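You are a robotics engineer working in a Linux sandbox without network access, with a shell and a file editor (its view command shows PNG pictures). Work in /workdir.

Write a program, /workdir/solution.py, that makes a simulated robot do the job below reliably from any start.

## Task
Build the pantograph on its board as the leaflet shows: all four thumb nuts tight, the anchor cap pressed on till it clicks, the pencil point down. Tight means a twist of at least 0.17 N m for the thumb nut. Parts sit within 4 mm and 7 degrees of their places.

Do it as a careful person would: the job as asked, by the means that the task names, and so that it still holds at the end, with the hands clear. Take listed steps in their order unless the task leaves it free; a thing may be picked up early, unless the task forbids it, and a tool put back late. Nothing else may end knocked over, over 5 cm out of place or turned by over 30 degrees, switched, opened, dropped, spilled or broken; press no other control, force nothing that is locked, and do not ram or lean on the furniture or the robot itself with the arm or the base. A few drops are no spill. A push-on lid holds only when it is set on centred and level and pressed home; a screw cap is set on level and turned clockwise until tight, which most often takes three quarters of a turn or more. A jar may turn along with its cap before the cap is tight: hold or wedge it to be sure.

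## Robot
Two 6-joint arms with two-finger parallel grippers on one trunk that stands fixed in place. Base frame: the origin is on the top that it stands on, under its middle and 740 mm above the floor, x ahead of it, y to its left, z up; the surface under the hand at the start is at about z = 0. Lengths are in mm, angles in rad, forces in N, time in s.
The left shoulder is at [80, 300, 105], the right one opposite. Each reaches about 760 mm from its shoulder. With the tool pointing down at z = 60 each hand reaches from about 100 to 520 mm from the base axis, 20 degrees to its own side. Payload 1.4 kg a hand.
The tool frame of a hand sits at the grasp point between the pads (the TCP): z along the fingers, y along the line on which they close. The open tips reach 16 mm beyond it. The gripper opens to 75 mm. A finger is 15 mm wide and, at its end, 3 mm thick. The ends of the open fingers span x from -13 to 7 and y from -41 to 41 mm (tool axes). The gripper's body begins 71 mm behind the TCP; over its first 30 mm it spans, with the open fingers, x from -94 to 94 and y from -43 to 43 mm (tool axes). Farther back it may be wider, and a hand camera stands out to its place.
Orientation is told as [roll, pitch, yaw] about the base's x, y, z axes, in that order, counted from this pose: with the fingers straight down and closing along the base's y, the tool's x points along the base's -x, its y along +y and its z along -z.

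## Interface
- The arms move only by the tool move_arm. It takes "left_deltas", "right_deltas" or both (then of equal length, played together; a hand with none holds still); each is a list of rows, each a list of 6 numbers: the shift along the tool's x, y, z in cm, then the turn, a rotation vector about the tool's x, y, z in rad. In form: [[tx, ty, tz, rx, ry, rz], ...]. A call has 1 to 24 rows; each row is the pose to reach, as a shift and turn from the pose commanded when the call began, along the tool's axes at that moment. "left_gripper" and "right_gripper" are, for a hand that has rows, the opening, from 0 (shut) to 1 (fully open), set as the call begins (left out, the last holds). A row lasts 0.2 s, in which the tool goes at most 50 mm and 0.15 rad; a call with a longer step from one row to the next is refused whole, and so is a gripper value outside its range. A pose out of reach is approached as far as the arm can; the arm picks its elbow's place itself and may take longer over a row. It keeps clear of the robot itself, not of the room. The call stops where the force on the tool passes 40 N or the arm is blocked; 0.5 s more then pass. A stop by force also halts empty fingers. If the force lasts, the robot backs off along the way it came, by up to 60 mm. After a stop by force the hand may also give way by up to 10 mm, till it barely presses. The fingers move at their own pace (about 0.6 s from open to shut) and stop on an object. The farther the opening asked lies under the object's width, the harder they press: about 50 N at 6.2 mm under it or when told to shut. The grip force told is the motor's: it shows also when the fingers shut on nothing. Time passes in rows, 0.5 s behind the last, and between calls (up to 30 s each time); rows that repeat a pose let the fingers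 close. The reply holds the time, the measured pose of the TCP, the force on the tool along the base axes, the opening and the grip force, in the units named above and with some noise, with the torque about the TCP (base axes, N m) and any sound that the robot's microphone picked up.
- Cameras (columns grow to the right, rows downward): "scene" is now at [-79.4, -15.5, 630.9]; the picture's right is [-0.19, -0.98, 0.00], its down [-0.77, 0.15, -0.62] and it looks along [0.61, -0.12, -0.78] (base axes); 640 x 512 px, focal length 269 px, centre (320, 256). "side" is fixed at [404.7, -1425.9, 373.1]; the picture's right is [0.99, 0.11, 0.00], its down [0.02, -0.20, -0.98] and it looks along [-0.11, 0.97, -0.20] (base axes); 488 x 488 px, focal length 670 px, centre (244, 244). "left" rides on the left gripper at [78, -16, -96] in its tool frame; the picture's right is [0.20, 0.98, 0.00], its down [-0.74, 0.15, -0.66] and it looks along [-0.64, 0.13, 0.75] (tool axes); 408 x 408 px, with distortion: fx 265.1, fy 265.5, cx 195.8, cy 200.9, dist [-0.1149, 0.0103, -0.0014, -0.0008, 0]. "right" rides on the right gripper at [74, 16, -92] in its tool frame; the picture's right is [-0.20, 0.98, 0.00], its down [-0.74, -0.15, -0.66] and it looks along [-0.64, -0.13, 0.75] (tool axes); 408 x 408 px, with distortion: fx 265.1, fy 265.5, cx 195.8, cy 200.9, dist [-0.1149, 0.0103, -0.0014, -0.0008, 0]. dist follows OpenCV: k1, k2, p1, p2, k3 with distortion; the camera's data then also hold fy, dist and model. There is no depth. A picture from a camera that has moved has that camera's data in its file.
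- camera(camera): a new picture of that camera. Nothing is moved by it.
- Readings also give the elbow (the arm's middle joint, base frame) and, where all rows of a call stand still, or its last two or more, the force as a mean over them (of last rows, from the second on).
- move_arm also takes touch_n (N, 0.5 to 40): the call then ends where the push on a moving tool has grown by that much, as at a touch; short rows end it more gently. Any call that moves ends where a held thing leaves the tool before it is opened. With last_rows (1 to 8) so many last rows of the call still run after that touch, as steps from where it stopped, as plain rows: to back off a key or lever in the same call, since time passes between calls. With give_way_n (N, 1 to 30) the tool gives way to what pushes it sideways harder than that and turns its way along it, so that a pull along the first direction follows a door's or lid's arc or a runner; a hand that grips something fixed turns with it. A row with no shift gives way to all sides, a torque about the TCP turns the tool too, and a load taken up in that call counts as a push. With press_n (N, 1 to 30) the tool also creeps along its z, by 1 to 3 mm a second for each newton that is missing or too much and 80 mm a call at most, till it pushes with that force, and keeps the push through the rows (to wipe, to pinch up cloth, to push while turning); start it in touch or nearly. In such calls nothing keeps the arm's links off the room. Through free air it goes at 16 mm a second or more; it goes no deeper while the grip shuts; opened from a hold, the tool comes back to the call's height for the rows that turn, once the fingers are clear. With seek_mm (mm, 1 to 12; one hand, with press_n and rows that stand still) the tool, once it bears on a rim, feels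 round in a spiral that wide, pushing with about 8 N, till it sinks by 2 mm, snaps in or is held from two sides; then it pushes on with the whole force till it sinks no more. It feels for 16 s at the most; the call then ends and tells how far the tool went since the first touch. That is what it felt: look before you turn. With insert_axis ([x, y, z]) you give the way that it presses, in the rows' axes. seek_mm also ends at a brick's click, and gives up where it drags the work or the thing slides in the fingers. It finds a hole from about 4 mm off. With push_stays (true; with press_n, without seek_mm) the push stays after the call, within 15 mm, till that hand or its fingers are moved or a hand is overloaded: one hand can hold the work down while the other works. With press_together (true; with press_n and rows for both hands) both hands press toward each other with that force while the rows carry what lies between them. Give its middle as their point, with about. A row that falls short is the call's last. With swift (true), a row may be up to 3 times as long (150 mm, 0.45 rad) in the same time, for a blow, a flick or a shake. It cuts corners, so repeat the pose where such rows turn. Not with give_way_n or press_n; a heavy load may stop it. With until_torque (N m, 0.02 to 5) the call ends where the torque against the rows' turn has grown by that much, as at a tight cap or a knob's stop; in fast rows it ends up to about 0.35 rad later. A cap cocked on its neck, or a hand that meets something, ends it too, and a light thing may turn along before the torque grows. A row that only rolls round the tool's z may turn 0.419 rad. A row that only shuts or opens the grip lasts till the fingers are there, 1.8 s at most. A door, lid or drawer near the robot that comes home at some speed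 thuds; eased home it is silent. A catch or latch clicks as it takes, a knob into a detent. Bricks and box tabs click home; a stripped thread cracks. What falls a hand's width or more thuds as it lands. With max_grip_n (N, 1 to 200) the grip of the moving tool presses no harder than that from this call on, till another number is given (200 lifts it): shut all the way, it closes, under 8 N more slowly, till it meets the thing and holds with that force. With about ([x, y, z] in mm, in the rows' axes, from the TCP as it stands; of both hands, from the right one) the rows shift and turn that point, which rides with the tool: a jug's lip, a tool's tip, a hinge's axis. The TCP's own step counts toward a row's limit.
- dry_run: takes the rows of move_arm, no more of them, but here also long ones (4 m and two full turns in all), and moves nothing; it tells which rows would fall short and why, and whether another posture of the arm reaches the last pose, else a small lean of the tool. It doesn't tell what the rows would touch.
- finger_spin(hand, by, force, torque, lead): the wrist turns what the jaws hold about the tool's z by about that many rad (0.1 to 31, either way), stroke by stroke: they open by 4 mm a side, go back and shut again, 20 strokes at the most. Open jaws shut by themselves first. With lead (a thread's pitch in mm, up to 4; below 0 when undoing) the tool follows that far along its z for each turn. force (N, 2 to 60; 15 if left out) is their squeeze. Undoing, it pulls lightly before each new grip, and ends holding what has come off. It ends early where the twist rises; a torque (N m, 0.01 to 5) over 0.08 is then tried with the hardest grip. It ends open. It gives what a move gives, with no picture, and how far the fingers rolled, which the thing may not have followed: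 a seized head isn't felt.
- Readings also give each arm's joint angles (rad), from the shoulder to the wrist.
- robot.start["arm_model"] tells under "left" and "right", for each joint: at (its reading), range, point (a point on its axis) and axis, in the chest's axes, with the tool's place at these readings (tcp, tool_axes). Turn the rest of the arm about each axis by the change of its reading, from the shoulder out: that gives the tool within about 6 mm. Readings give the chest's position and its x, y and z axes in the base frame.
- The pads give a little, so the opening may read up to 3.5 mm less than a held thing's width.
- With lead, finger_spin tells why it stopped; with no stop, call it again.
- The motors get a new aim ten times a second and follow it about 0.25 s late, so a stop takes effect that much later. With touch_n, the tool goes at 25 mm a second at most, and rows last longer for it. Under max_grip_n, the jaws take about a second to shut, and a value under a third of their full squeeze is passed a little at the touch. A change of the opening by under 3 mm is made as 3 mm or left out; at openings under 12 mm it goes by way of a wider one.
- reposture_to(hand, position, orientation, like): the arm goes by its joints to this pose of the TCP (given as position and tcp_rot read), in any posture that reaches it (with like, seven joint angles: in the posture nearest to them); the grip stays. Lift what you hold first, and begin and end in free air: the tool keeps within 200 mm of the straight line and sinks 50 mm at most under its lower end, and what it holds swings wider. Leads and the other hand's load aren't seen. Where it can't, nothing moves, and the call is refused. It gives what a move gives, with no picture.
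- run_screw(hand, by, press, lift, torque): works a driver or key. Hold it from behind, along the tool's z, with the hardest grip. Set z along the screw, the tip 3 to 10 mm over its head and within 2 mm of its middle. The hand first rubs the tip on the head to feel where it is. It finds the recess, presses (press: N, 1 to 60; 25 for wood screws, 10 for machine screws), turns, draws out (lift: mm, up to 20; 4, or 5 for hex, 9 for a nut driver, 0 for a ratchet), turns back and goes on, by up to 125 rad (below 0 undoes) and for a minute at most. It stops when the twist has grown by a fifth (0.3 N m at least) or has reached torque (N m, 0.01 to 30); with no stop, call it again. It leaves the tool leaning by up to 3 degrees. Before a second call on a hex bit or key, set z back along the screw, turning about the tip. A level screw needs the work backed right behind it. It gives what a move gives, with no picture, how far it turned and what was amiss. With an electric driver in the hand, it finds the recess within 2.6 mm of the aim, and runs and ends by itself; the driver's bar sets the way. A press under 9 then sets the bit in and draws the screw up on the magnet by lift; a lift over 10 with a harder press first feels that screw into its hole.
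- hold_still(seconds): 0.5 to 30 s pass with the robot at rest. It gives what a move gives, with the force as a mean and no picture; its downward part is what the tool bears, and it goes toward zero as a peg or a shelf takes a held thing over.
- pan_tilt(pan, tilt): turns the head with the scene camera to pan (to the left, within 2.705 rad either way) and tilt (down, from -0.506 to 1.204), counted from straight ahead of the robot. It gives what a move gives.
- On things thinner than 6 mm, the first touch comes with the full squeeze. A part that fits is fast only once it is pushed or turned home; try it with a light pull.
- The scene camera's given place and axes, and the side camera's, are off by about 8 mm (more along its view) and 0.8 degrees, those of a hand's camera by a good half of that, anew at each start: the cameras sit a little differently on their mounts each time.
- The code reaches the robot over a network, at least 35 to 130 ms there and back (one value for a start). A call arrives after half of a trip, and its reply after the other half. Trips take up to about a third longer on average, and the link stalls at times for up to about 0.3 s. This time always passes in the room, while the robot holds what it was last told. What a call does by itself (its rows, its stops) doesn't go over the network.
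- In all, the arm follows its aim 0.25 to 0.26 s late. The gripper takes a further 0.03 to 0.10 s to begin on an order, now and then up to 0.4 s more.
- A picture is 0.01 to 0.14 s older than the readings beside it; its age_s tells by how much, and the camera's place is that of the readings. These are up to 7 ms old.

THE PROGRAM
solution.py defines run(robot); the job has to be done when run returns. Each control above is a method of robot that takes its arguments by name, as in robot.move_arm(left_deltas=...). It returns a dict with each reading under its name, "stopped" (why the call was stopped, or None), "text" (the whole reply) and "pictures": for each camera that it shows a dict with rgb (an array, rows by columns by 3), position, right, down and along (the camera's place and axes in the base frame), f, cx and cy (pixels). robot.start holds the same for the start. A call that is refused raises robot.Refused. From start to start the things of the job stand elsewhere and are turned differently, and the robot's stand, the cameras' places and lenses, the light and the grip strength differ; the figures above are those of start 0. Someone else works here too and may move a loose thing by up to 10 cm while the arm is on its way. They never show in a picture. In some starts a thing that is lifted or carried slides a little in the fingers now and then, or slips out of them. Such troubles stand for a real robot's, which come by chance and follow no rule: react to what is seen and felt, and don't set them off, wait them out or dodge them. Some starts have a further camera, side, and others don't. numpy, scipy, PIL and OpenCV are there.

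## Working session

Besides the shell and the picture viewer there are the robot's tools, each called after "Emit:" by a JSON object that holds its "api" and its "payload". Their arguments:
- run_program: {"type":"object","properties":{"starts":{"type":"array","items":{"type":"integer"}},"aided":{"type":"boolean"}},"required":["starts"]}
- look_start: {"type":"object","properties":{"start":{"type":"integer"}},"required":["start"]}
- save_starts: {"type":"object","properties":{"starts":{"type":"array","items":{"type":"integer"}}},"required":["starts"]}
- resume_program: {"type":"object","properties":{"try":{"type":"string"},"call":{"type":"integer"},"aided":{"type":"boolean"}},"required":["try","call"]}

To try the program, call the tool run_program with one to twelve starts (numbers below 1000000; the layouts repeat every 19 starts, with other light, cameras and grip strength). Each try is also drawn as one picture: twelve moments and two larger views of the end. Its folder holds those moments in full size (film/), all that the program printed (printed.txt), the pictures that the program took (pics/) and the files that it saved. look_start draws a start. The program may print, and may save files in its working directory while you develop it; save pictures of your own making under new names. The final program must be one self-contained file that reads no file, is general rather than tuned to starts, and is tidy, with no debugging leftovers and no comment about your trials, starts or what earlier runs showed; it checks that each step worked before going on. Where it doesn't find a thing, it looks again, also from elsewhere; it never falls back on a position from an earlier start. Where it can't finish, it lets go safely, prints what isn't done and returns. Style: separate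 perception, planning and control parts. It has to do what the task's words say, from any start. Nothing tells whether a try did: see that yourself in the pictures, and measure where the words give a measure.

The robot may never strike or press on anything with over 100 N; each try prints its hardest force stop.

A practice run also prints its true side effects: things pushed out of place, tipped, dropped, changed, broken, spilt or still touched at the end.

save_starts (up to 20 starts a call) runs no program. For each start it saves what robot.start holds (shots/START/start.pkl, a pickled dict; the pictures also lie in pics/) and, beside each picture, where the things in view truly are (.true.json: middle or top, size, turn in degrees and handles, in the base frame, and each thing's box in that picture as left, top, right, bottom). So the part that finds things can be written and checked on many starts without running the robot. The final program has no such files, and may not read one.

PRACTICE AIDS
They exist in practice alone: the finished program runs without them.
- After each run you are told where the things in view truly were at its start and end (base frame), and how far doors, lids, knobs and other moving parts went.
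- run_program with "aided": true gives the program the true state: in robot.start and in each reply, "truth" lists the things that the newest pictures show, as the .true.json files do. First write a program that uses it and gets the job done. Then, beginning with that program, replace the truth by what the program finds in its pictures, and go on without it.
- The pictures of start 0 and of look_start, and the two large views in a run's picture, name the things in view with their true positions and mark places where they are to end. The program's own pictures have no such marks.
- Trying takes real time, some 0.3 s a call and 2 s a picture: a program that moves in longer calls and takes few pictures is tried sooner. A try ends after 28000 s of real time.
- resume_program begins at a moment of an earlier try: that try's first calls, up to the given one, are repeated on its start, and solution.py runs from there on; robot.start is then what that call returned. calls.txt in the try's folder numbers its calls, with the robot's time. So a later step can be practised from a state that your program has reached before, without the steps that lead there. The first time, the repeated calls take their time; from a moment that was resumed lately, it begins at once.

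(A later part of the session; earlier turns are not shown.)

```bash
cd /workdir && cat src/i_skills.py
```

```text
# ======================================================================================================
# Control: getting about, and finding a part with the hands' cameras
# ======================================================================================================

PARKED = np.array([1.65, 0.25, -0.1, -0.15, 0, 0])
OVER_ALL = 130.0
SEARCH_PLACES = [np.array([x, y, 10.0]) for y in (0, -170, 170, -340, 340, -510, 510) for x in (200, 370)]


def travel(hand, goal, width=None, lowest=0.0):
    """Takes the hand to a pose in free air."""
    up, across, down = route(hand, goal, hand.width if width is None else width, lowest)
    hand.parked = False
    if np.abs(up[-1] - hand.joints).max() > 0.02:
        hand.follow(hand.pace(up, STEADY * 1.5))
    legs = [hand.pace(across, FAST)]
    if np.abs(down[-1] - down[0]).max() > 0.02:
        legs.append(hand.pace(down, STEADY * 1.5, down[0]))
    hand.follow(np.vstack(legs), width)


def park(hand):
    """Raises the hand and swings it out to its own side."""
    if not hand.parked:
        travel(hand, forward(hand.name, PARKED * [SIDE[hand.name], 1, 1, 1, 1, 1])[0], lowest=OVER_ALL)
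        hand.parked = True


def go(hand, goal, width=None):
    """Travels, with the other hand out of the way."""
    park(hand.other)
    travel(hand, goal, width)


def overview(bench):
    """Surveys the table with both arms out of the picture, and from other sides if anything is missing."""
    for hand in bench.hands:
        park(hand)
    bench.astray = False
    for pan in (0.0, -0.4, 0.4):
        bench.survey(pan)
        if all(body.known for body in bench.boards + bench.parts):
            return
    if not all(board.known for board in bench.boards):
        raise Setback('the boards are not found')


def view_twice(bench, place, distance, hands=None):
    """Takes a hand to two viewpoints of a place, and yields it at each."""
    hand, poses = viewpoints(bench, place, distance, hands or bench.hands)
    for pose in poses:
        go(hand, pose, OPEN_WIDTH)
        yield hand


def inspect(bench, part, place, leads=2):
    """Looks at a place from two sides and finds out how the part lies there; False if it is not there. If it is sighted
    farther off, or only from the second side, that lead is followed."""
    bench.forget(part)
    guesses = None
    for second, hand in enumerate(view_twice(bench, place, 95 if part.kind.is_bar else 70)):
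        bench.look(hand)
        if guesses is None:
            sighting = bench.sight(part, place)
            if sighting is None:
                continue
            if second or apart(place_of(sighting), place) > (45 if leads else 70):
                return leads > 0 and inspect(bench, part, place_of(sighting), leads - 1)
            guesses = bench.guesses(part, sighting)
        guesses = bench.weed(guesses, 12)
        log_guesses(bench, guesses)  # DEV
    if guesses and guesses[0].score > 0.55 and not guesses[0].ends.all():
        end = carry(bench.pose(guesses[0].near) @ guesses[0].pose, end_patches(part)[np.abs(guesses[0].ends).argmin(), 0])
        for hand in view_twice(bench, end, 95):
            bench.look(hand)
            guesses = bench.weed(guesses, 12)
            log_guesses(bench, guesses)  # DEV
            if not guesses or guesses[0].ends.all():
                break
    if not guesses or guesses[0].score < 0.55:
        bench.forget(part)
        return False
    bench.adopt(guesses[0])
    say('ADOPTED', part.name, truth_of(bench, part))  # DEV
    bench.find_parts(part)
    return True


def locate(bench, part):
    """Makes sure of how the part lies. Where it is not, looks for it from the head, and then all over the table."""
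    last = bench.middle(part) if part.known else bench.home(part)
    if part.known and inspect(bench, part, last):
        return
    overview(bench)
    places = sorted(SEARCH_PLACES, key=lambda place: min(apart(place, last) + 50, apart(place, bench.home(part))))
    for place in ([bench.middle(part)] if part.known else []) + places:
        try:
            if inspect(bench, part, place):
                return
        except Setback:
            bench.forget(part)
    raise Setback(f'the {part.name} is not found')


# ======================================================================================================
# Control: taking parts and setting them down
# ======================================================================================================

LOOSE = np.array([1.0, 1.0, 1.2, 0.02, 0.02, 0.03])
ROUGH = np.array([2.5, 2.5, 3.0, 0.04, 0.04, 0.06])


def close_on(hand, kind):
    hand.shut()
    say('gripped', hand.width, hand.squeeze)  # DEV
    if not holds(hand, kind):
        hand.set_width(kind.width + PLAY_TO_GRIP)
        raise Setback('the grip has missed')


def holds(hand, kind):
    return max(kind.width - 4.5, 1.5) < hand.width < kind.width + 2


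def reach_for(bench, hand, part, grip, width, wary):
    """Brings the open jaws round a part. Unless wary, the hand goes on even if its camera cannot make the part out."""
    go(hand, bench.pose(part) @ grip @ shift(0, 0, -50), width)
    bench.look(hand)
    expected, aside = bench.middle(part), leeway(bench, part, bench.pose(part) @ grip, width)
    fit = bench.measure(part, sliding(bench.pose(part), 4, 0.05))
    for back, speed, tolerance in ((22, STEADY, ROUGH), (0, SLOW, LOOSE)):
        say('drift %.1f' % apart(bench.middle(part), expected))  # DEV
        if apart(bench.middle(part), expected) > 8 or (wary and not fit.good and not bench.shows(part)):
            raise Setback(f'the {part.name} is no longer where it was')
        hand.glide(aside @ bench.pose(part) @ grip @ shift(0, 0, -back), speed)
        fit = bench.look(hand, part, sliding(bench.pose(part), 2, 0.03))
        hand.trim((aside if back else np.eye(4)) @ bench.pose(part) @ grip @ shift(0, 0, -back), Z * 10, tolerance)
    bench.look(hand, part)
    say('before grip', truth_of(bench, part), 'aside', place_of(aside), 'left', place_of(inverse(hand.tool) @ bench.pose(part) @ grip))  # DEV
    if place_of(inverse(hand.tool) @ bench.pose(part) @ grip)[2] > 4.5:
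        raise Setback(f'the fingers do not get down round the {part.name}')


def take(bench, part, transfer, wary):
    """Grips a part and lifts it."""
    hand = transfer.hand
    bench.world.restate(part, inverse(bench.pose(part)) @ transfer.source)
    reach_for(bench, hand, part, transfer.grip, part.kind.width + PLAY_TO_GRIP, wary)
    close_on(hand, part.kind)
    hand.clicked = hand.other.clicked = False
    bench.gripped(hand, part, transfer.grip)
    hand.glide(shift(0, 0, lift_for(part)) @ hand.tool, SLOW)
    check_grip(bench, hand)


def check_grip(bench, hand):
    """Measures how the part sits in the jaws, where it may have slid down or swung."""
    part = hand.held
    if not holds(hand, part.kind):
        raise Setback(f'the {part.name} has slipped out')
    axes, slide = adjoint(inverse(part.pose) @ shift(0, 0, 10)), np.r_[hand.tool[2, :3] * [4, 0, 4], 0, 0, 0]
    bench.world.doubt(part, axes @ spread(0.4, 0.1, 0.4, 0.003, 0.01, 0.003) @ axes.T)
    bench.world.doubt(part, spread(0, 0, 0, 0, 0, 0.05 * part.kind.is_pivot))
    before = part.pose  # DEV
    bench.look(hand, part, axes @ (spread(0.8, 0.2, 0.8, 0.01, 0.12, 0.01) + np.outer(slide, slide)) @ axes.T)
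    say('grip check', twist_of(inverse(before) @ part.pose) * [1, 1, 1, 1e3, 1e3, 1e3], truth_of(bench, part))  # DEV


def let_go(bench, hand):
    part = hand.held
    hand.relax()
    hand.set_width(part.kind.width + PLAY_TO_GRIP)
    bench.world.hand_over(part, None)
    hand.held = None
    hand.back_off()


def set_down(bench, hand, target):
    """Lays the held part on the table."""
    part = hand.held
    travel(hand, shift(0, 0, 25) @ target @ inverse(part.pose))
    check_grip(bench, hand)
    goal = shift(0, 0, 4) @ target @ inverse(part.pose)
    hand.glide(goal)
    hand.trim(goal, Z * 10, ROUGH)
    hand.sink(carry(bench.pose(part), part.kind.skin)[:, 2].min() + 1, place_of(part.pose))
    say('set down', truth_of(bench, part))  # DEV
    let_go(bench, hand)


def lift_clear(bench, part, hand, width, tool, move):
    """Pinches a part anyhow, and takes it to a free place if it stays in the jaws."""
    pose = bench.pose(part)
    reach_for(bench, hand, part, inverse(pose) @ tool, width, False)
    hand.shut()
    say('pinched', hand.width, hand.squeeze)  # DEV
    goal = move @ hand.tool
    hand.glide(shift(0, 0, 25) @ hand.tool)
    if hand.width > 3:
        bench.forget(part)
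        travel(hand, shift(0, 0, 25) @ goal, lowest=60)
        hand.glide(shift(0, 0, 5) @ goal)
        hand.trim(shift(0, 0, 5) @ goal, Z * 10, ROUGH)
        hand.sink(hand.tool[2, 3] - goal[2, 3], Z * 10)
        bench.lay(part, move @ pose, sliding(pose, 5, 0.3))
    hand.relax(width + 6, rows=3)
    hand.back_off()


def push_clear(bench, part, tried, noise):
    """Shoves a part to a freer place, and notes that among the places tried."""
    hand, width, start, way = plan_push(bench, part, tried, noise)
    tried.append(bench.middle(part) + way)
    pose, near = bench.pose(part), bench.board_near(bench.middle(part))
    legs = np.linspace(0, 1, int(np.linalg.norm(way) / 35) + 2)
    tools = [start @ shift(0, 0, -26)] + [shift(*step) @ start for step in np.outer(legs, way)]
    goals = [inverse(bench.pose(near)) @ tool for tool in tools]
    go(hand, start @ shift(0, 0, -50), width)
    bench.forget(part)
    for goal in goals:
        bench.look(hand)
        hand.glide(bench.pose(near) @ goal)
        hand.trim(bench.pose(near) @ goal, Z * 10, ROUGH * 0.7, tries=3)
    hand.glide(shift(*(Z * 35 - 8 * unit(way))) @ hand.tool, STEADY)
    bench.lay(part, shift(*way) @ pose, sliding(pose, 10, 0.3))


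# ======================================================================================================
# Control: fitting parts in
# ======================================================================================================

HOVER = 9.5
# Where a part does not go in, it is tried a little to each side, or turned if it is a pivot.
ASIDE = [shift(x, y) for x, y in ((0, 0), (0, 0), (0.8, 0), (-0.8, 0), (0, 0.8), (0, -0.8))]
ASKEW = [turn(Z * angle * DEG) for angle in (0, 0, 12, -12, 24, -24)]


def facing(part, pose, target):
    """The target, turned about its axis to the one of the part's equal poses that is nearest to this pose."""
    relative = inverse(target) @ pose
    yaw = np.arctan2(relative[1, 0] - relative[0, 1], relative[0, 0] + relative[1, 1])
    return target @ turn(Z * (yaw - wrap(yaw, 2 * np.pi / part.kind.turns) if part.kind.turns else yaw))


def offset_from(bench, part, seat):
    """The twist from the seat to the part."""
    return twist_of(inverse(facing(part, bench.pose(part), seat.pose(bench))) @ bench.pose(part))


def tool_for(bench, part, seat, height):
    """The tool's pose with which the held part is at a height over its seat."""
    return shift(0, 0, height) @ facing(part, bench.pose(part), seat.pose(bench)) @ inverse(part.pose)


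def offset_seen(bench, hand, seat):
    """The held part's offset after a look. Only a bar is long enough to be measured well so near to its seat."""
    bench.look(hand, hand.held if hand.held.kind.is_bar else None)
    say('offset', offset_from(bench, hand.held, seat) * [1, 1, 1, 1e3, 1e3, 1e3], truth_of(bench, hand.held))  # DEV
    return offset_from(bench, hand.held, seat)


def caught(bench, part):
    """Whether the part is a nut that has come down on a stud, or the cap after its click. If it were lifted, it would
    take the work along."""
    if part.name == 'anchor cap':
        return any(hand.clicked for hand in bench.hands)
    tips = [carry(bench.pose(pivot), Z * PIVOT_HEIGHT) for pivot in bench.seated if pivot.kind.is_pivot]
    place = place_of(bench.pose(part))
    return part.name == 'thumb nut' and any(apart(place, tip) < 3.5 and place[2] < tip[2] for tip in tips)


def sits_in(bench, part, seat):
    offset = offset_from(bench, part, seat)
    return np.linalg.norm(offset[:2]) < 3 and offset[2] < seat.rest + 2.5 and np.linalg.norm(offset[3:]) < 0.25


def line_up(bench, hand, seat):
    """Jogs the held part till a sink of a few millimetres will take it into its seat's mouth; gives that gap."""
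    part = hand.held
    for attempt in range(12):
        height = offset_seen(bench, hand, seat)[2]
        if height < seat.entry + 0.5 and not caught(bench, part):
            hand.glide(shift(0, 0, seat.entry + HOVER - height) @ hand.tool)
        for jog in range(3):
            if caught(bench, part):
                return 0.0
            goal, point = tool_for(bench, part, seat, seat.entry), place_of(part.pose)
            gap = offset_from(bench, part, seat)[2] - seat.entry
            error, rates = hand.error_at(goal, point, hand.sunk(gap, point))
            error[2] = np.clip(gap, HOVER - 5, HOVER + 2.5) - gap
            say('line up', error * [1, 1, 1, 1e3, 1e3, 1e3])  # DEV
            if not hand.correct(error, rates, seat.tolerance * (1 + 0.05 * attempt)):
                if not jog:
                    return gap
                break
            if np.all(np.abs(error) < 3 * seat.tolerance):
                break
    raise Setback(f'the {part.name} could not be lined up')


def lower_in(bench, hand, seat, gap):
    """Lowers the lined-up part as far as it goes without force; tells whether that is as far as it should."""
    part, point = hand.held, place_of(hand.held.pose)
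    if seat.entry > 12:
        hand.sink(gap + 5, point)
        offset_seen(bench, hand, seat)
        for height in np.linspace(seat.entry - 5, 2, int(seat.entry / 12) + 1)[1:]:
            hand.glide(tool_for(bench, part, seat, height), 12)
            if offset_seen(bench, hand, seat)[2] > height + 5:
                return False
    for push in (1.5, 3.5):
        hand.sink(offset_from(bench, part, seat)[2] - max(seat.rest - 2, 0), point, push)
        say('sunk', push)  # DEV
        offset = offset_seen(bench, hand, seat)
        if offset[2] > seat.rest + 1 and np.linalg.norm(offset[:2]) > 1.8:
            hand.trim(tool_for(bench, part, seat, offset[2]), point, 2 * seat.tolerance, tries=3)
        elif offset[2] < seat.rest + 2.5:
            break
    return sits_in(bench, part, seat) or caught(bench, part)


def insert(bench, hand, seat, target):
    """Brings the held part into its seat, still held."""
    part = hand.held
    height = max(seat.entry + 22, 42 * part.kind.is_pivot)
    if caught(bench, part):
        return
    travel(hand, shift(0, 0, height) @ target @ inverse(part.pose))
    try:
        for seat.trial in ASKEW if part.kind.is_pivot else ASIDE:
            check_grip(bench, hand)
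            hand.glide(tool_for(bench, part, seat, seat.entry + HOVER))
            if lower_in(bench, hand, seat, line_up(bench, hand, seat)):
                return
            tell('NOT IN', part.name)  # DEV
            bench.unsettle(bench.board, 1, 0.005)
            hand.glide(shift(0, 0, height - offset_from(bench, part, seat)[2]) @ hand.tool)
    finally:
        seat.trial = np.eye(4)
    raise Setback(f'the {part.name} does not go in')


def build_in(bench, part, seat):
    """From now on the part counts as one with the board. A nut is still up on its thread."""
    pose = shift(0, 0, seat.rest * (part.name == 'thumb nut')) @ facing(part, bench.pose(part), seat.pose(bench))
    bench.world.put(part, bench.board, inverse(bench.pose(bench.board)) @ pose, seat.play)
    bench.seated.append(part)
    seat.part, seat.confirmed = part, True


def leave_seated(bench, hand, seat):
    """Lets go of the part, and looks whether it sits where it belongs."""
    part = hand.held
    let_go(bench, hand)
    build_in(bench, part, seat)
    seat.confirmed = False
    bench.unsettle(bench.board, 1, 0.005)
    seat.confirmed = bench.look(hand, part).good
    say('SEATED', part.name, offset_from(bench, part, seat) * [1, 1, 1, 1e3, 1e3, 1e3], truth_of(bench, part))  # DEV


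def confirm(bench, seat):
    """Looks at a seat from other sides; a part that is not seen in it counts as loose again."""
    part = seat.part
    if not any(bench.look(hand, part).good for hand in view_twice(bench, bench.middle(part), 70)):
        bench.seated.remove(part)
        seat.part = None
        raise Setback(f'the {part.name} is not in its place')
    seat.confirmed = True


# ======================================================================================================
# Control: screwing the nuts down
# ======================================================================================================

# In N m. The first two count beyond the joints' friction; the proofs, one for each try, are readings with it.
SNUG_TORQUE, TIGHT_TORQUE = 0.1, 0.22
PROOF_TORQUES = (0.34, 0.33, 0.31)
REGRIP = np.array([0.6, 0.6, 1.0, 0.015, 0.015, 0.1])
TURNING_WIDTH = 2 * NUT_RADIUS + 18


def twist(hand, centre, angle, step, torque):
    """Turns what the hand grips clockwise round an upright axis; True if that has ended at the torque."""
    path = hand.screw(centre, angle, step)
    if len(path) < 2:
        raise Setback('the hand cannot turn the nut')
    aims = hand.leading(path + np.eye(6)[1] * 0.006)
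    before = hand.tool  # DEV
    stopped = hand.send(aims + aims[-1:], until_torque=torque)
    say('twist %.0f of %.0f' % (-twist_of(hand.tool @ inverse(before))[5] / DEG % 360, angle / DEG), step, stopped, 'T', hand.reply[hand.name + '_torque'], 'F', hand.reply[hand.name + '_contact_force'], hand.width)  # DEV
    return stopped


def withstands(hand, centre, torque):
    """Leans on a tightened nut degree by degree; True once it holds the torque, False if the fingers slip first."""
    path, readings = hand.screw(centre, 20 * DEG, 1 * DEG), []
    for aim in hand.leading(path)[2:-1] if len(path) > 4 else []:
        hand.send([aim] * 3)
        readings.append(hand.reply[hand.name + '_torque'][2])
        say('proof', hand.reply[hand.name + '_torque'], 'lag %.0f turned %.1f' % ((hand.aim - hand.joints)[5] * 1e3, (path[0] - hand.joints)[5] / DEG))  # DEV
        if readings[-1] > torque or readings[-1] < max(readings) - 0.09:
            break
    return max(readings, default=0) > torque


def swing_back(hand, centre, start):
    """Takes the open hand back round the nut to the start of a stroke, raised so that it keeps off the bars."""
    angle, raised = twist_of(start @ inverse(hand.tool) @ turn(-Z * 1.5))[5] + 1.5, shift(0, 0, 7) @ start
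    arc = [hand.nearest(about(centre, turn(Z * (turned - angle))) @ raised) for turned in np.r_[0, eased(angle, 0.3)]]
    hand.follow(np.vstack([hand.pace(arc[:1], STEADY)[:-1], arc[1:-1], hand.pace([arc[-1], hand.nearest(start)], SLOW, arc[-2])]))


def tighten(bench, seat):
    """Screws a nut down stroke by stroke. Once it is snug, a slow stroke brings it to the torque."""
    nut, stops = seat.part, 0
    hand, start, angle = plan_stroke(bench, nut, shift(*place_of(bench.pose(nut))))
    grip = shift(*-place_of(bench.pose(nut))) @ start

    def stance(back=0):
        return shift(*place_of(bench.pose(nut))) @ grip @ shift(0, 0, -back)

    say('STROKE', hand.name, angle / DEG, hand.model.joints_to_read(start))  # DEV
    go(hand, stance(22), TURNING_WIDTH)
    bench.look(hand, nut)
    hand.trim(stance(22), Z * 10, ROUGH)
    hand.glide(stance())
    for _ in range(int(9 * 2 * np.pi / angle) + 4):
        seen = bench.look(hand, nut).good
        hand.trim(stance(), Z * 10, REGRIP)
        close_on(hand, nut.kind)
        stopped = twist(hand, bench.middle(nut), angle, *((0.035, TIGHT_TORQUE) if stops else (0.14, SNUG_TORQUE)))
        tight = stops and stopped and withstands(hand, bench.middle(nut), min(PROOF_TORQUES[:stops]))
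        stops = stops + 1 if stopped else 0
        hand.relax(TURNING_WIDTH, rows=2)
        bench.world.doubt(nut, spread(0.4, 0.4, 0.7, 0.005, 0.005, 0))
        bench.unsettle(bench.board, 0.7, 0.005)
        seen |= bench.look(hand, nut).good
        say('nut', offset_from(bench, nut, seat) * [1, 1, 1, 1e3, 1e3, 1e3], truth_of(bench, nut))  # DEV
        if tight or not seen:
            hand.back_off()
            if not tight:
                confirm(bench, seat)
            break
        swing_back(hand, bench.middle(nut), stance())
    if not tight or offset_from(bench, nut, seat)[2] > 3:
        raise Setback('a thumb nut is not tight')
```

```bash
cd /workdir && cat src/j_job.py && cat build.sh
```

```text
# ======================================================================================================
# The job: the leaflet's steps in their order
# ======================================================================================================

LOWER_LEVEL, UPPER_LEVEL = SEAT, SEAT + BAR_THICKNESS
STUD_TOP = POCKET_FLOOR + PIVOT_HEIGHT
ATTEMPTS = 7
MISHAPS = (Setback, ArithmeticError, LookupError, ValueError)


class Seat:
    """Where a part belongs on the board, and the part once it is there. mouth is the height at which it begins to go
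    in, and rest how far over its place it may stop while it is held. tolerance tells how well it has to be
    lined up and play how loosely it sits. guide is another seat with a point of its part, which this one follows."""

    def __init__(self, name, label, place, mouth, tolerance, play, rest=0.0, guide=None):
        self.name, self.label, self.place, self.entry = name, label, place, mouth - place[2, 3]
        self.tolerance, self.play, self.rest, self.guide = np.array(tolerance), spread(*play), rest, guide
        self.part, self.transfer, self.pushes, self.trial = None, None, [], np.eye(4)
        self.confirmed = self.done = False

    def pose(self, bench):
        pose = bench.pose(bench.board) @ self.place
        if self.guide:
            seat, point = self.guide
            pose[:2, 3] = carry(bench.pose(seat.part), point)[:2]
        return pose @ self.trial


def leaflet_steps():
    def bar(name, first, second, level):
        (x, y), (dx, dy) = np.add(SITES[first], SITES[second]) / 2, np.subtract(SITES[second], SITES[first])
        return Seat(name, f'the {name} from the {first} to the {second} place', shift(x, y, level) @ turn(Z * np.arctan2(dy, dx)),
                    STUD_TOP, (0.4, 0.4, 1.5, 0.012, 0.012, 0.005), (0.6, 0.6, 0.3, 0.01, 0.005, 0.006))

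    pivots = {site: Seat('tracer pivot' if site == 'tracer' else 'black pivot', f'the pivot in the {site} pocket',
                         shift(*SITES[site], POCKET_FLOOR), BOARD_TOP,
                         (0.35, 0.35, 1.5, 0.02, 0.02, 0.015), (0.4, 0.4, 0.2, 0.012, 0.012, 0.03), 2) for site in JOINT_SITES}
    bars = [bar('plain long bar', 'anchor', 'top', LOWER_LEVEL), bar('short bar', 'tracer', 'right', LOWER_LEVEL),
            bar('socket bar', 'top', 'pencil', UPPER_LEVEL), bar('short bar', 'left', 'tracer', UPPER_LEVEL)]
    exact = (0.35, 0.35, 1.5, 0.015, 0.015, 0.2)
    nuts = [Seat('thumb nut', f'the thumb nut on the {site} pivot', shift(*SITES[site], UPPER_LEVEL + BAR_THICKNESS), STUD_TOP,
                 exact, (0.6, 0.6, 1, 0.02, 0.02, 0), 6, (pivots[site], Z * PIVOT_HEIGHT)) for site in JOINT_SITES]
    cap = Seat('anchor cap', 'the anchor cap', shift(*SITES['anchor'], UPPER_LEVEL), ANCHOR_TOP, exact,
               (0.4, 0.4, 0.5, 0.02, 0.02, 0), 4)
    pencil = Seat('pencil', 'the pencil in its socket', shift(*SITES['pencil'], BOARD_TOP), UPPER_LEVEL + 22,
                  (0.6, 0.6, 1.5, 0.015, 0.015, 0.2), (2, 2, 1.5, 0.05, 0.05, 0), 2, (bars[2], X * BAR_PITCH))
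    return [*pivots.values(), *bars, *nuts, cap, pencil]


def prepare(bench, attempt):
    """Finds the things, and lets each hand learn its arm's errors over the board nearest to it."""
    for hand in bench.hands:
        if not hand.parked:
            hand.glide(shift(0, 0, max(150 - hand.tool[2, 3], 0)) @ hand.tool, STEADY)
    overview(bench)
    for hand in bench.hands:
        board = bench.board_near(arm_base(hand.name) + 250 * X)
        for _ in view_twice(bench, place_of(board.pose) + Z * PINE_TOP, 115 + 10 * attempt, [hand]):
            bench.look(hand)
            bench.find_parts()


def fetch(bench, seat, attempt):
    """Takes a part for the seat. It is pushed clear first where it cannot be taken as it lies, and set down on the way
    where it has to change hands or be turned over. One that is found in the seat stays there."""
    parts = sorted((part for part in bench.loose() if part.name == seat.name), key=functools.partial(hardship, bench))
    part = parts[attempt // 2 % len(parts)]
    for round_ in range(9):
        locate(bench, part)
        if sits_in(bench, part, seat) and (part.name != 'anchor cap' or caught(bench, part)):
            return build_in(bench, part, seat)
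        transfer = plan_transfer(bench, part, seat, min(attempt, 4))
        if transfer is None:
            pinch = plan_pinch(bench, part, 1 + attempt) if round_ % 3 < 2 else None
            if pinch:
                lift_clear(bench, part, *pinch)
            else:
                push_clear(bench, part, seat.pushes, 1 + attempt)
            continue
        seat.transfer = transfer
        take(bench, part, transfer, attempt < 4)
        if transfer.final:
            return
        set_down(bench, transfer.hand, transfer.target)
        checkpoint(bench)  # DEV
    raise Setback(f'the {part.name} could not be brought to its place')


def fit_in(bench, seat, attempt):
    """Puts a part in its seat. A nut is given its first turn and the cap is pressed home before they are let go."""
    if seat.transfer and seat.transfer.hand.held and not seat.transfer.final:
        set_down(bench, seat.transfer.hand, seat.transfer.target)
    if not any(hand.held for hand in bench.hands):
        fetch(bench, seat, attempt)
    if seat.part:
        return
    hand, part = seat.transfer.hand, seat.transfer.hand.held
    insert(bench, hand, seat, seat.transfer.target)
    if seat.name == 'thumb nut':
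        with contextlib.suppress(Setback):
            twist(hand, bench.middle(part), sweep_of(bench, hand), 0.14, SNUG_TORQUE)
    if seat.name == 'anchor cap' and not hand.press(place_of(part.pose), np.arange(6, 47, 5)):
        raise Setback('the anchor cap has not clicked')
    leave_seated(bench, hand, seat)
    checkpoint(bench)  # DEV


def carry_out(bench, seat, attempt):
    if seat.part is None:
        fit_in(bench, seat, attempt)
    if not seat.confirmed:
        confirm(bench, seat)
    if seat.name == 'thumb nut':
        tighten(bench, seat)
    seat.done = True
    tell('DONE', seat.label[4:], attempt)  # DEV


def free_hand(bench, hand, anyhow):
    """Gets a hand clear after a setback. What it holds is set down if it will stay as it is set, or anyhow."""
    part = hand.held
    if part and not holds(hand, part.kind):
        hand.held = None
        bench.forget(part)
    if hand.held and caught(bench, part):
        if anyhow:
            let_go(bench, hand)
    elif hand.held:
        hand.glide(shift(0, 0, 30) @ hand.tool)
        stop = plan_stop(bench, hand, anyhow)
        if stop is not None:
            set_down(bench, hand, stop)
    elif not hand.parked:
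        hand.relax(hand.width + PLAY_TO_GRIP if hand.squeeze > 5 else None, rows=2)
        hand.back_off()


def persist(bench, step):
    """Tries a step again and again, with the hands freed in between; the step is told how many attempts have failed."""
    for attempt in range(ATTEMPTS):
        try:
            if bench.astray:
                overview(bench)
            return step(attempt)
        except MISHAPS as mishap:
            log_mishap(mishap)  # DEV
            if attempt == ATTEMPTS - 1:
                raise
            for hand in bench.hands:
                with contextlib.suppress(*MISHAPS):
                    free_hand(bench, hand, False)


def work(bench, steps):
    for seat in steps:
        if not seat.done:
            persist(bench, functools.partial(carry_out, bench, seat))
            checkpoint(bench)  # DEV


def withdraw(bench):
    """Lets go of whatever is held, and takes both hands away from the work."""
    for hand in bench.hands:
        for _ in range(3):
            with contextlib.suppress(*MISHAPS):
                if hand.held or hand.squeeze > 5:
                    free_hand(bench, hand, True)
                if not hand.held:
                    park(hand)


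def review(bench, steps):
    """Takes a last look from the head; a step whose part is missing from its place is not done after all."""
    with contextlib.suppress(*MISHAPS):
        bench.survey()
        for seat in steps:
            say('review', seat.label, seat.done and likeness(bench.view, Colours(bench.view).unexplained(seat.part), seat.part, bench.view.pose_of(seat.part)))  # DEV
            seat.done = seat.done and (seat.part.kind.is_pivot or bench.shows(seat.part, 0.0))


def run(robot):
    robot = Counting(robot)  # DEV
    bench, steps = Bench(robot), leaflet_steps()
    bench.steps = steps  # DEV
    try:
        persist(bench, functools.partial(prepare, bench))
        checkpoint(bench)  # DEV
        work(bench, steps)
    except MISHAPS as mishap:
        print(f'Stopped: {mishap}.')
    withdraw(bench)
    review(bench, steps)
    checkpoint(bench)  # DEV
    for seat in steps:
        if not seat.done:
            print(f'Not done: {seat.label}.')
#!/bin/bash
# build.sh [experiment file] : development build with logging; build.sh final : the tidy program
cd /workdir
if [ "$1" = final ]; then cat src/[a-y]_*.py | grep -v '# DEV$' > solution.py
else cat src/[a-y]_*.py dev/hooks.py $1 > solution.py; fi
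python -c "import ast;ast.parse(open('/workdir/solution.py').read())" && wc -l solution.py
```

```bash
cd /workdir && cat src/g_planning.py
```

```text
# ======================================================================================================
# Planning: keeping clear
# ======================================================================================================

OPEN_WIDTH, TIP = 75.0, 16.0
PLAY_TO_GRIP, PUSHING_WIDTH = 14.0, 12.0
WORK_MARGIN = 0.04
STEEPEST = 58 * DEG
HOUSING_SKIN = skin_of(housing_solids(), 12)
HOUSING_EDGES = np.vstack([solid.edges[:, 0] for solid in housing_solids()])
FINGER_SKIN = np.vstack([skin_of([solid], step) for solid, step in zip(finger_solids(1), (4, 6, 10))])
FINGER_SKIN[FINGER_SKIN[:, 2] > 0, 2] *= TIP / FINGER[0, 0, 2]


def gripper_points(*widths):
    return np.vstack([(FINGER_SKIN + Y * width / 2) * [1, side, 1] for width in widths for side in (1, -1)] + [HOUSING_SKIN])


def clear_of_robot(tools, slack=0.0):
    """For each pose, whether the gripper's housing and the wrist keep away from the mast and the arms' feet."""
    housing, wrist = (np.einsum('nij,kj->nki', tools[:, :3, :3], points) + tools[:, None, :3, 3]
                      for points in (HOUSING_EDGES, [LINKS[5]]))
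    posts = [((-10, 0), 72, 128)] + [(arm_base(hand), 90, 153) for hand in HANDS]
    return np.all([np.minimum(apart(housing, post).min(1) - near, apart(wrist, post)[:, 0] - far) > -slack
                   for post, near, far in posts], 0)


def strain(hand, tools, headroom=0.0):
    """How awkward it is for the arm to work at poses and up to headroom over them; infinite where it cannot."""
    low, high = (hand.model.joints_roughly(shift(0, 0, up) @ tools) for up in (0, headroom))
    margin, tilt = np.minimum(joint_margin(low), joint_margin(high)), np.arccos(np.clip(-tools[:, 2, 2], -1, 1))
    cost = (0.1 / np.clip(margin, WORK_MARGIN, 0.3) + 0.15 * low[:, 5] ** 2 + 4 * np.maximum(low[:, 1] - 0.8, 0)
            + 2.5 * tilt + 15 * np.maximum(tilt - 32 * DEG, 0))
    return np.where((margin > WORK_MARGIN) & (tilt < STEEPEST) & clear_of_robot(tools), cost, np.inf)


def route(hand, goal, width, lowest):
    """Joint readings for a way to the goal: straight up, across at the lowest clear height, straight down. Near the
    mast or the arm's foot the way across may have to bulge outward."""
    terrain, start = Terrain(hand.world), hand.tool
    points = gripper_points(hand.width, width)
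    if hand.held:
        points = np.vstack([points, carry(hand.held.pose, hand.held.kind.skin)])
    best = -np.inf, None
    for radius, height in itertools.product((0, 230), np.arange(max(min(start[2, 3], goal[2, 3]), lowest), 230, 12)):
        ends = [shift(0, 0, max(height - pose[2, 3], 0)) @ pose for pose in (start, goal)]
        try:
            up, down = hand.line(ends[0]), hand.line(ends[1], goal)[::-1] + hand.line(goal, goal)
            across = [hand.nearest(outward(hand, pose, radius)) for pose in ends] + down[:1]
        except Setback:
            continue
        tools = np.array([hand.model.tool(joints) for a, b in zip(up[-1:] + across, across)
                          for joints in np.linspace(a, b, int(np.abs(b - a).max() / 0.025) + 2)])
        gap = min(terrain.gap(tools, points, 18).min(), 18 if clear_of_robot(tools, 8).all() else 5)
        if gap >= min(18, 8 + 0.15 * np.linalg.norm(place_of(goal) - place_of(start)) + 20 * np.abs(up[-1] - down[0]).max()):
            return up, across, down
        best = max(best, (gap, (up, across, down)), key=lambda pair: pair[0])
    if best[0] < 4:
        raise Setback(f'no clear way for the {hand.name} hand')
    return best[1]


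def outward(hand, pose, radius):
    """The pose, moved out to this distance from the mast and from the arm's foot if it is nearer."""
    for post in (-60 * X, arm_base(hand.name)):
        ray = (place_of(pose) - post) * [1, 1, 0]
        pose = shift(*unit(ray) * max(radius - np.linalg.norm(ray), 0)) @ pose
    return pose


def leaning_out(hand, place, lean):
    """The turn that points a tool at a place away from the arm's foot, which lets it reach farther."""
    return turn(unit(np.cross(place - arm_base(hand.name), Z)) * lean)


def viewpoints(bench, place, distance, hands):
    """A hand, and two poses of its tool from which its camera sees a place from different sides. They are not the same
    each time."""
    terrain, yaws, best = Terrain(bench.world), np.arange(24) * 15 * DEG, (np.inf, None, None)
    for hand in hands:
        ways = [(lean * DEG, farther) for lean in (0, 10, 20, 32, 44, -14, -28) for farther in (0, 25, 50)]
        tools = np.array([shift(*place) @ leaning_out(hand, place, lean) @ turn(Z * yaw) @ DOWN
                          @ shift(25, 0, -distance - farther) for yaw in yaws for lean, farther in ways])
        clear = terrain.gap(shift(0, 0, -8) @ tools, gripper_points(OPEN_WIDTH), 18) >= 18
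        costs = np.where(clear, strain(hand, tools), np.inf).reshape(len(yaws), -1) + [farther / 40 for _, farther in ways]
        tools, costs = tools.reshape(len(yaws), -1, 4, 4)[range(len(yaws)), costs.argmin(1)], costs.min(1)
        costs += 0.6 * RANDOM.random(len(yaws))
        pairs = costs + costs[:, None] + 6 * np.maximum(90 * DEG - np.abs(wrap(yaws - yaws[:, None])), 0) + hand.parked
        if pairs.min() < best[0]:
            pair = tools[list(np.unravel_index(pairs.argmin(), pairs.shape))]
            best = pairs.min(), hand, sorted(pair, key=lambda tool: abs(hand.model.joints_roughly(tool)[5] - hand.joints[5]))
    if best[1] is None:
        raise Setback('a place cannot be looked at')
    return best[1:]


# ======================================================================================================
# Planning: which hand takes a part, with which grip, and where it sets the part down in between
# ======================================================================================================

RELAY = 5.0
PRESSING_REACH = 350.0
PUSH_LENGTHS = np.arange(0, 161, 10)
BAD_REACHES = (100, 165, 199, 214, 380, 700), (25, 3, 3, 0, 0, 64)
STOPS = [(x, y) for x in (115, 145) for y in (-90, -30, 30, 90)]


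@functools.lru_cache(None)
def grips_of(kind):
    """The tool's poses in the part's axes with which it can be held, and what speaks against each."""
    grips = []
    if kind.is_bar:
        for (rank, x), depth, half, lean in itertools.product(enumerate(kind.zone), (6.0, 2.5), (0, np.pi)[:3 - kind.turns],
                                                              np.arange(-30, 31, 10) * DEG):
            back = shift(0, 0, (depth - 7 * abs(np.sin(lean))) / np.cos(lean) - TIP)
            grips.append((shift(x, 0, BAR_THICKNESS / 2) @ turn(Z * half) @ turn(Y * lean) @ DOWN @ back,
                          0.3 * rank + 0.4 * (6 - depth)))
    else:
        low, high = kind.zone
        lying = carry(kind.lying(turn(Y * 90 * DEG)), kind.middle)[2]
        for lean in np.arange(-174, 181, 6) * DEG if high else np.arange(-90, 91, 6) * DEG:
            sin, cos = abs(np.sin(lean)), np.cos(lean)
            height = low + 6.5 * sin if cos > -0.01 else high - 6.5 * sin
            beyond = min(5 * sin, lying - 1.6 - 6.5 * abs(cos)) if sin > 0.7 else 4 * sin
            azimuths = (0, 15, 30, 45) if kind.turns and sin < 0.51 else (0, 30) if kind.turns else (0,)
            for azimuth, aside in itertools.product(azimuths, (0, 4.5, -4) if high and sin > 0.4 else (0,)):
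                grips.append((turn(Z * azimuth * DEG) @ shift(-np.sign(lean) * beyond, 0, height) @ turn(Y * lean) @ DOWN
                              @ shift(aside, 0, -TIP), 0.7 * abs(aside)))
    return [np.array(column) for column in zip(*grips)]


def stances(hands, terrain, kind, grips, poses, headroom):
    """What it costs each hand to hold the part with each grip in each pose."""
    tools, points = poses[None] @ grips[:, None], gripper_points(kind.width + PLAY_TO_GRIP)
    costs = np.full((len(hands), *tools.shape[:2]), np.inf)
    fair = (-tools[..., 2, 2] > np.cos(STEEPEST)) & (np.abs(tools[..., 2, 1]) < (0.3 if kind.is_bar or kind.turns else 0.14))
    costs[:, fair] = [strain(hand, tools[fair], headroom) for hand in hands]
    fair = np.isfinite(costs).any(0)
    if fair.any():
        touching, raised = terrain.gap(tools[fair], points, 1.5), terrain.gap(shift(0, 0, 7) @ tools[fair], points, 9)
        costs[:, fair] += np.where(touching > -0.5, 5 * np.maximum(1.2 - touching, 0) + 0.35 * (9 - raised), np.inf)
    return costs


def stops_for(terrain, kind):
    """Free places between the arms for the part. For each, the poses that it may be let go in, their cost, and the
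    poses in which it then lies."""
    if kind.is_bar:
        ways = [turn(Z * yaw * DEG) for yaw in range(0, 360 // kind.turns, 15)]
    else:
        ways = [turn(Z * yaw * DEG) @ turn(Y * 90 * DEG) for yaw in range(0, 360, 45)] + [np.eye(4)] * (0 in kind.rests)
    slants = (0,) if kind.is_bar or 0 not in kind.rests else (0, 9, -9, 18, -18)
    for way in ways:
        poses = np.array([kind.lying(way @ equal @ turn(Y * slant * DEG)) for slant in slants for equal in kind.equals])
        costs = np.repeat([0.4 * (slant / 9) ** 2 for slant in slants], len(kind.equals))
        free = [shift(*stop) for stop in STOPS if terrain.gap(shift(*stop, 19) @ poses[:1], kind.skin, 18)[0] >= 18]
        for place in free if kind.is_bar else [free[k] for k in RANDOM.permutation(len(free))[:3]]:
            yield place @ poses, costs, place @ poses[:len(kind.equals)]


def sweeps(costs):
    """For a round part's stances, through how many of its equal poses the hand can go on clockwise from each."""
    able = np.isfinite(costs)
    return np.cumprod([np.roll(able, step, -1) for step in range(able.shape[-1])], 0).sum(0) - 1


class Transfer:
    """A hand takes a part, seen in the pose source, with a grip and sets it down in the pose target."""

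    def __init__(self, hand, grip, source, target, final):
        self.hand, self.grip, self.source, self.target, self.final = hand, grip, source, target, final


def plan_transfer(bench, part, seat, noise):
    """The first of the transfers that bring the part to its seat most easily, or None if it cannot be taken as it
    lies; noise gives other ones a chance."""
    kind, hands, terrain = part.kind, bench.hands, Terrain(bench.world, [part])
    grips, against = grips_of(kind)
    sources, seats = bench.pose(part) @ kind.equals, seat.pose(bench) @ kind.equals
    taking = stances(hands, terrain, kind, grips, sources, lift_for(part) - 8) + against[:, None]
    taking += noise * RANDOM.random(taking.shape[:2])[..., None] + noise * RANDOM.random(taking.shape)
    if not np.isfinite(taking).any():
        return None
    seating = stances(hands, terrain, kind, grips, seats, seat.entry + 7)
    seating += 8 * np.maximum(np.arccos(np.clip(-grips[:, 2, 2], -1, 1)) - 15 * DEG, 0)[:, None]
    if part.name == 'thumb nut':
        seating += np.where(sweeps(seating) >= 4, 14 / np.maximum(sweeps(seating), 1), np.inf)
    if part.name == 'anchor cap':
        levers = np.array([apart(place_of(seats[0]), arm_base(hand.name)) for hand in hands])
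        seating += 0.1 * np.maximum(levers - PRESSING_REACH, 0)[:, None, None]
    endings = [(seating, seats)]
    if (taking.min(-1) + seating.min(-1)).min() > RELAY + 3:
        stops = [(stances(hands, terrain, kind, grips, poses, 12) + costs + RELAY, poses,
                  stances(hands, terrain, kind, grips, lying, 12).min(-1) + against)
                 for poses, costs, lying in stops_for(terrain, kind)]
        for _ in range(3):
            onward = np.min([costs.min(-1) for costs, _ in endings], 0)
            endings[1:] = [(costs + (again + onward).min(), poses) for costs, poses, again in stops]
    costs, poses = min(endings, key=lambda ending: (taking.min(-1) + ending[0].min(-1)).min())
    total = taking.min(-1) + costs.min(-1)
    if not np.isfinite(total.min()):
        return None
    hand, grip = np.unravel_index(total.argmin(), total.shape)
    say('PLAN', part.name, 'cost %.1f take %.1f' % (total.min(), taking[hand, grip].min()), 'direct %.1f' % (taking.min(-1) + seating.min(-1)).min(), hands[hand].name, 'final' if poses is seats else 'relay', 'grip', place_of(grips[grip]), 'lean %.0f' % (np.arctan2(-grips[grip][0, 2], -grips[grip][2, 2]) / DEG), 'q', *[hands[hand].model.joints_roughly(p @ grips[grip]) for p in (sources[taking[hand, grip].argmin()], poses[costs[hand, grip].argmin()])])  # DEV
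    return Transfer(hands[hand], grips[grip], sources[taking[hand, grip].argmin()], poses[costs[hand, grip].argmin()],
                    poses is seats)


def leeway(bench, part, tool, width):
    """A small shift that keeps the fingers off what stands close by a part, while they go down round it."""
    points, shifts = carry(tool, gripper_points(width)), ring(5, 0, 8)
    hits = (Terrain(bench.world, [part]).under(points + shifts[:, None]) > points[:, 2] + 3).sum(1)
    return shift(*-hits @ shifts / (2 * max(hits.sum(), 1)))


def hardship(bench, part):
    """Of equal parts, those that are lost or lie close to an arm's foot are left for last."""
    return -min(*(apart(bench.middle(part), arm_base(hand)) for hand in HANDS), 170) if part.known else 0


def lift_for(part):
    return TUBE_TOP + 5 if part.name == 'pencil' else 20.0


def plan_stop(bench, hand, anyhow):
    """Where to set down what the hand holds, or None. With anyhow, it need not stay as it is set down."""
    kind, terrain = hand.held.kind, Terrain(bench.world)
    ways = [(poses, costs) for poses, costs, _ in stops_for(terrain, kind)]
    if anyhow:
        attitude = shift(*-place_of(bench.pose(hand.held))) @ bench.pose(hand.held)
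        ways += [(np.array([shift(*stop) @ kind.lying(turn(Z * yaw * DEG) @ attitude) for yaw in range(0, 360, 30)]), 50)
                 for stop in STOPS]
    stops = [(stances([hand], terrain, kind, inverse(hand.held.pose)[None], poses, 12)[0, 0] + costs, poses)
             for poses, costs in ways]
    costs, poses = min(stops, key=lambda stop: stop[0].min(), default=(np.array([np.inf]), None))
    return poses[costs.argmin()] if np.isfinite(costs.min()) else None


def plan_pinch(bench, part, noise):
    """For a small part that no proper grip fits where it lies: a hand, its opening, its tool's pose for any pinch that
    can lift the part out, and the movement that takes both to a free place. None if there is no such pinch."""
    terrain, middle, best = Terrain(bench.world, [part]), bench.middle(part), (np.inf, None)
    skin = carry(bench.pose(part), part.kind.skin)
    moves = np.array([shift(*stop, -max(skin[:, 2].min(), 0)) @ turn(Z * yaw * DEG) @ shift(*-middle[:2])
                      for stop in STOPS for yaw in range(0, 360, 30)])
    crowded = 18 - terrain.gap(shift(0, 0, 19) @ moves, skin, 18)
    ways = np.array(list(itertools.product(np.arange(-24, 49, 6) * DEG, np.arange(36) * 10 * DEG, (0, 3, -3))))
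    for hand in bench.hands:
        tools = np.array([shift(*middle) @ leaning_out(hand, middle, lean) @ turn(Z * yaw) @ DOWN @ shift(aside, 0, 3 - TIP)
                          for lean, yaw, aside in ways])
        slant, skew = np.abs(tools[:, 2, 1]), np.arccos(np.clip(tools[:, :3, 1] @ bench.pose(part)[:3, 2], -1, 1))
        costs = strain(hand, tools, 12) + 6 * slant + 2 * np.abs(np.sin(2 * skew)) + 0.4 * np.abs(ways[:, 2])
        for tool, cost in zip(tools[slant < 0.3], costs[slant < 0.3] + noise * RANDOM.random(np.sum(slant < 0.3))):
            width = 2 * np.abs(carry(inverse(tool), skin)[:, 1]).max() + 11
            if cost < best[0] and width < 50:
                touching, raised = terrain.gap(np.array([tool, shift(0, 0, 7) @ tool]), gripper_points(width), 9)
                leaving = strain(hand, moves @ tool, 25) + crowded
                cost += 0.35 * (9 - raised) + 0.3 * leaving.min() if touching > 0.5 else np.inf
                best = min(best, (cost, (hand, width, tool, moves[leaving.argmin()])), key=lambda plan: plan[0])
    if best[1]: say('PINCH', part.name, 'cost %.1f' % best[0], best[1][0].name, 'width %.0f' % best[1][1], 'from', middle, 'axis', bench.pose(part)[:3, 2], 'y', best[1][2][:3, 1], 'z', best[1][2][:3, 2], 'to', carry(best[1][3], middle))  # DEV
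    return best[1]


def push_ways(bench, terrain, firm, part, tried):
    """For each heading, the shifts of a part along it, and how bad a place each of them leaves it in. Places that
    have been tried count as bad ones. firm is the terrain without the things that may be shoved along."""
    middle, skin = bench.middle(part), carry(bench.pose(part), part.kind.skin)
    around = np.vstack([ring(18, 0), ring(30, 0)])
    for yaw in yaw_of(bench.board_near(middle).pose) + np.arange(24) * 15 * DEG:
        ways = np.outer(PUSH_LENGTHS, turn(Z * yaw)[:3, 0])
        ends = middle + ways
        sunk = np.mean([ground.under(skin + ways[:, None]) > skin[:, 2] + 2.5 for ground in (terrain, firm)], 2)
        shoving, blocked = np.cumsum(sunk > sunk[:, :1] + 0.04, 1) > 0
        free = ~blocked & (ends[:, 0] > 100) & (abs(ends[:, 1]) < max(abs(middle[1]) + 20, 400))
        reach = np.min([apart(ends, arm_base(hand)) for hand in HANDS], 0)
        crowded = np.mean(terrain.under(ends[:, None] + around) > skin[:, 2].min() + 4, 1)
        costs = (PUSH_LENGTHS / 60 + 8 * crowded + 4 * shoving + np.interp(reach, *BAD_REACHES)
                 + sum(np.interp(apart(ends, place), (0, 50), (5, 0)) for place in tried))
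        yield yaw, ways, np.where(np.cumprod(free) & (PUSH_LENGTHS >= 30), costs, np.inf)


def plan_push(bench, part, tried, noise):
    """For a part that cannot be taken where it lies: a hand, its opening, its tool's pose behind the part, and the way
    along which it shoves the part to a freer place. The part lies against the edges of the half-open fingers, or else
    against the shut ones; they pass just over the table, or else topple it by its top."""
    light = [other for other in bench.loose() if other.name in ('thumb nut', 'anchor cap') and other.parent is None]
    terrain, firm, middle = Terrain(bench.world, [part]), Terrain(bench.world, [part] + light), bench.middle(part)
    skin, plans = carry(bench.pose(part), part.kind.skin) - middle * [1, 1, 0], []
    pushers = [(np.pi, PUSHING_WIDTH, 0), (np.pi / 2, 0, 1.5), (-np.pi / 2, 0, 1.5), (np.pi, 0, 3)]
    low, top = max(skin[:, 2].min(), 0), skin[:, 2].max()
    heights = ([(low - 2, 0), (low + 3.5, 3)] if part.kind.is_bar else
               [(low + 6, 0)] + [(top - down, np.where(PUSH_LENGTHS > 40, np.inf, 9 - down)) for down in (4, 2)])
    for (yaw, ways, outcome), hand in itertools.product(push_ways(bench, terrain, firm, part, tried), bench.hands):
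        heading = turn(Z * yaw)
        for (spin, width, against), lean, (height, risk) in itertools.product(pushers, np.arange(-36, 25, 12) * DEG, heights):
            attitude = leaning_out(hand, middle, lean) @ turn(Z * (yaw + spin)) @ DOWN @ shift(0, 0, -TIP)
            overhang = max(-attitude[:3, 2] @ heading[:3, 0], 0) / -attitude[2, 2]
            behind = (skin @ heading[:3, 0] - overhang * np.maximum(skin[:, 2] - height, 0)).min() - 11
            across = skin[skin[:, 2] > height] @ heading[:3, 1]
            for aside in (0, 3, -3, 6, -6):
                if min(across.max() - aside, aside - across.min()) > width / 2 + 1:
                    start = shift(*middle[:2], height) @ shift(*carry(heading, (behind, aside, 0))) @ attitude
                    costs = outcome + against + risk + 0.3 * abs(aside) + noise * RANDOM.random()
                    plans.append((hand, width, start, ways, costs))
    best = (np.inf,)
    for hand, width, start, ways, costs in sorted(plans, key=lambda plan: plan[-1].min()):
        if costs.min() >= best[0]:
            break
        tools = start + np.pad(ways[..., None], ((0, 0), (0, 1), (3, 0)))
        effort = np.maximum.accumulate(strain(hand, tools, 10))
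        if (effort + costs).min() < best[0]:
            points = gripper_points(width)
            gaps = np.minimum.accumulate(np.minimum(terrain.gap(tools[:1], points, 4.5), firm.gap(tools, points, 4.5)))
            costs = np.where(gaps > 1, costs + effort + 0.5 * (4.5 - gaps), np.inf)
            best = min(best, (costs.min(), hand, width, start, ways[costs.argmin()]), key=lambda plan: plan[0])
    if not np.isfinite(best[0]):
        raise Setback(f'the {part.name} can be neither taken nor moved')
    say('PUSH', part.name, 'cost %.1f' % best[0], best[1].name, 'width', best[2], 'from', middle, 'tip', carry(best[3], Z * TIP) - middle * [1, 1, 0], 'z', best[3][:3, 2], 'by', best[4])  # DEV
    return best[1:]


def sweep_of(bench, hand):
    """How far the hand can turn the round part that it holds, clockwise from where it is."""
    part = hand.held
    poses = np.array([about(bench.middle(part), equal) @ bench.pose(part) for equal in part.kind.equals])
    costs = stances([hand], Terrain(bench.world), part.kind, inverse(part.pose)[None], shift(0, 0, 2) @ poses, 0)
    costs[..., 0] = 0
    return max(sweeps(costs)[0, 0, 0], 1) * 2 * np.pi / len(poses)


def plan_stroke(bench, nut, pose):
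    """The hand that can turn the nut best, its tool's pose at the start of a stroke, and the stroke's angle."""
    kind = nut.kind
    grips = np.array([shift(0, 0, 2.5) @ grip for grip, against in zip(*grips_of(kind))
                      if -grip[2, 2] > np.cos(32 * DEG) and not against])
    costs = stances(bench.hands, Terrain(bench.world, [nut]), kind, grips, pose @ kind.equals, 5)
    lengths = np.minimum(sweeps(costs), 13)
    parked = np.array([hand.parked for hand in bench.hands])[:, None, None]
    costs = np.where(lengths >= 2, 30 / np.maximum(lengths, 1) + costs.min(-1, keepdims=True) + 0.1 * costs + 0.5 * parked, np.inf)
    if not np.isfinite(costs.min()):
        raise Setback('no hand can turn a nut')
    hand, grip, start = np.unravel_index(costs.argmin(), costs.shape)
    return bench.hands[hand], pose @ kind.equals[start] @ grips[grip], lengths[hand, grip, start] * 2 * np.pi / len(kind.equals)
```

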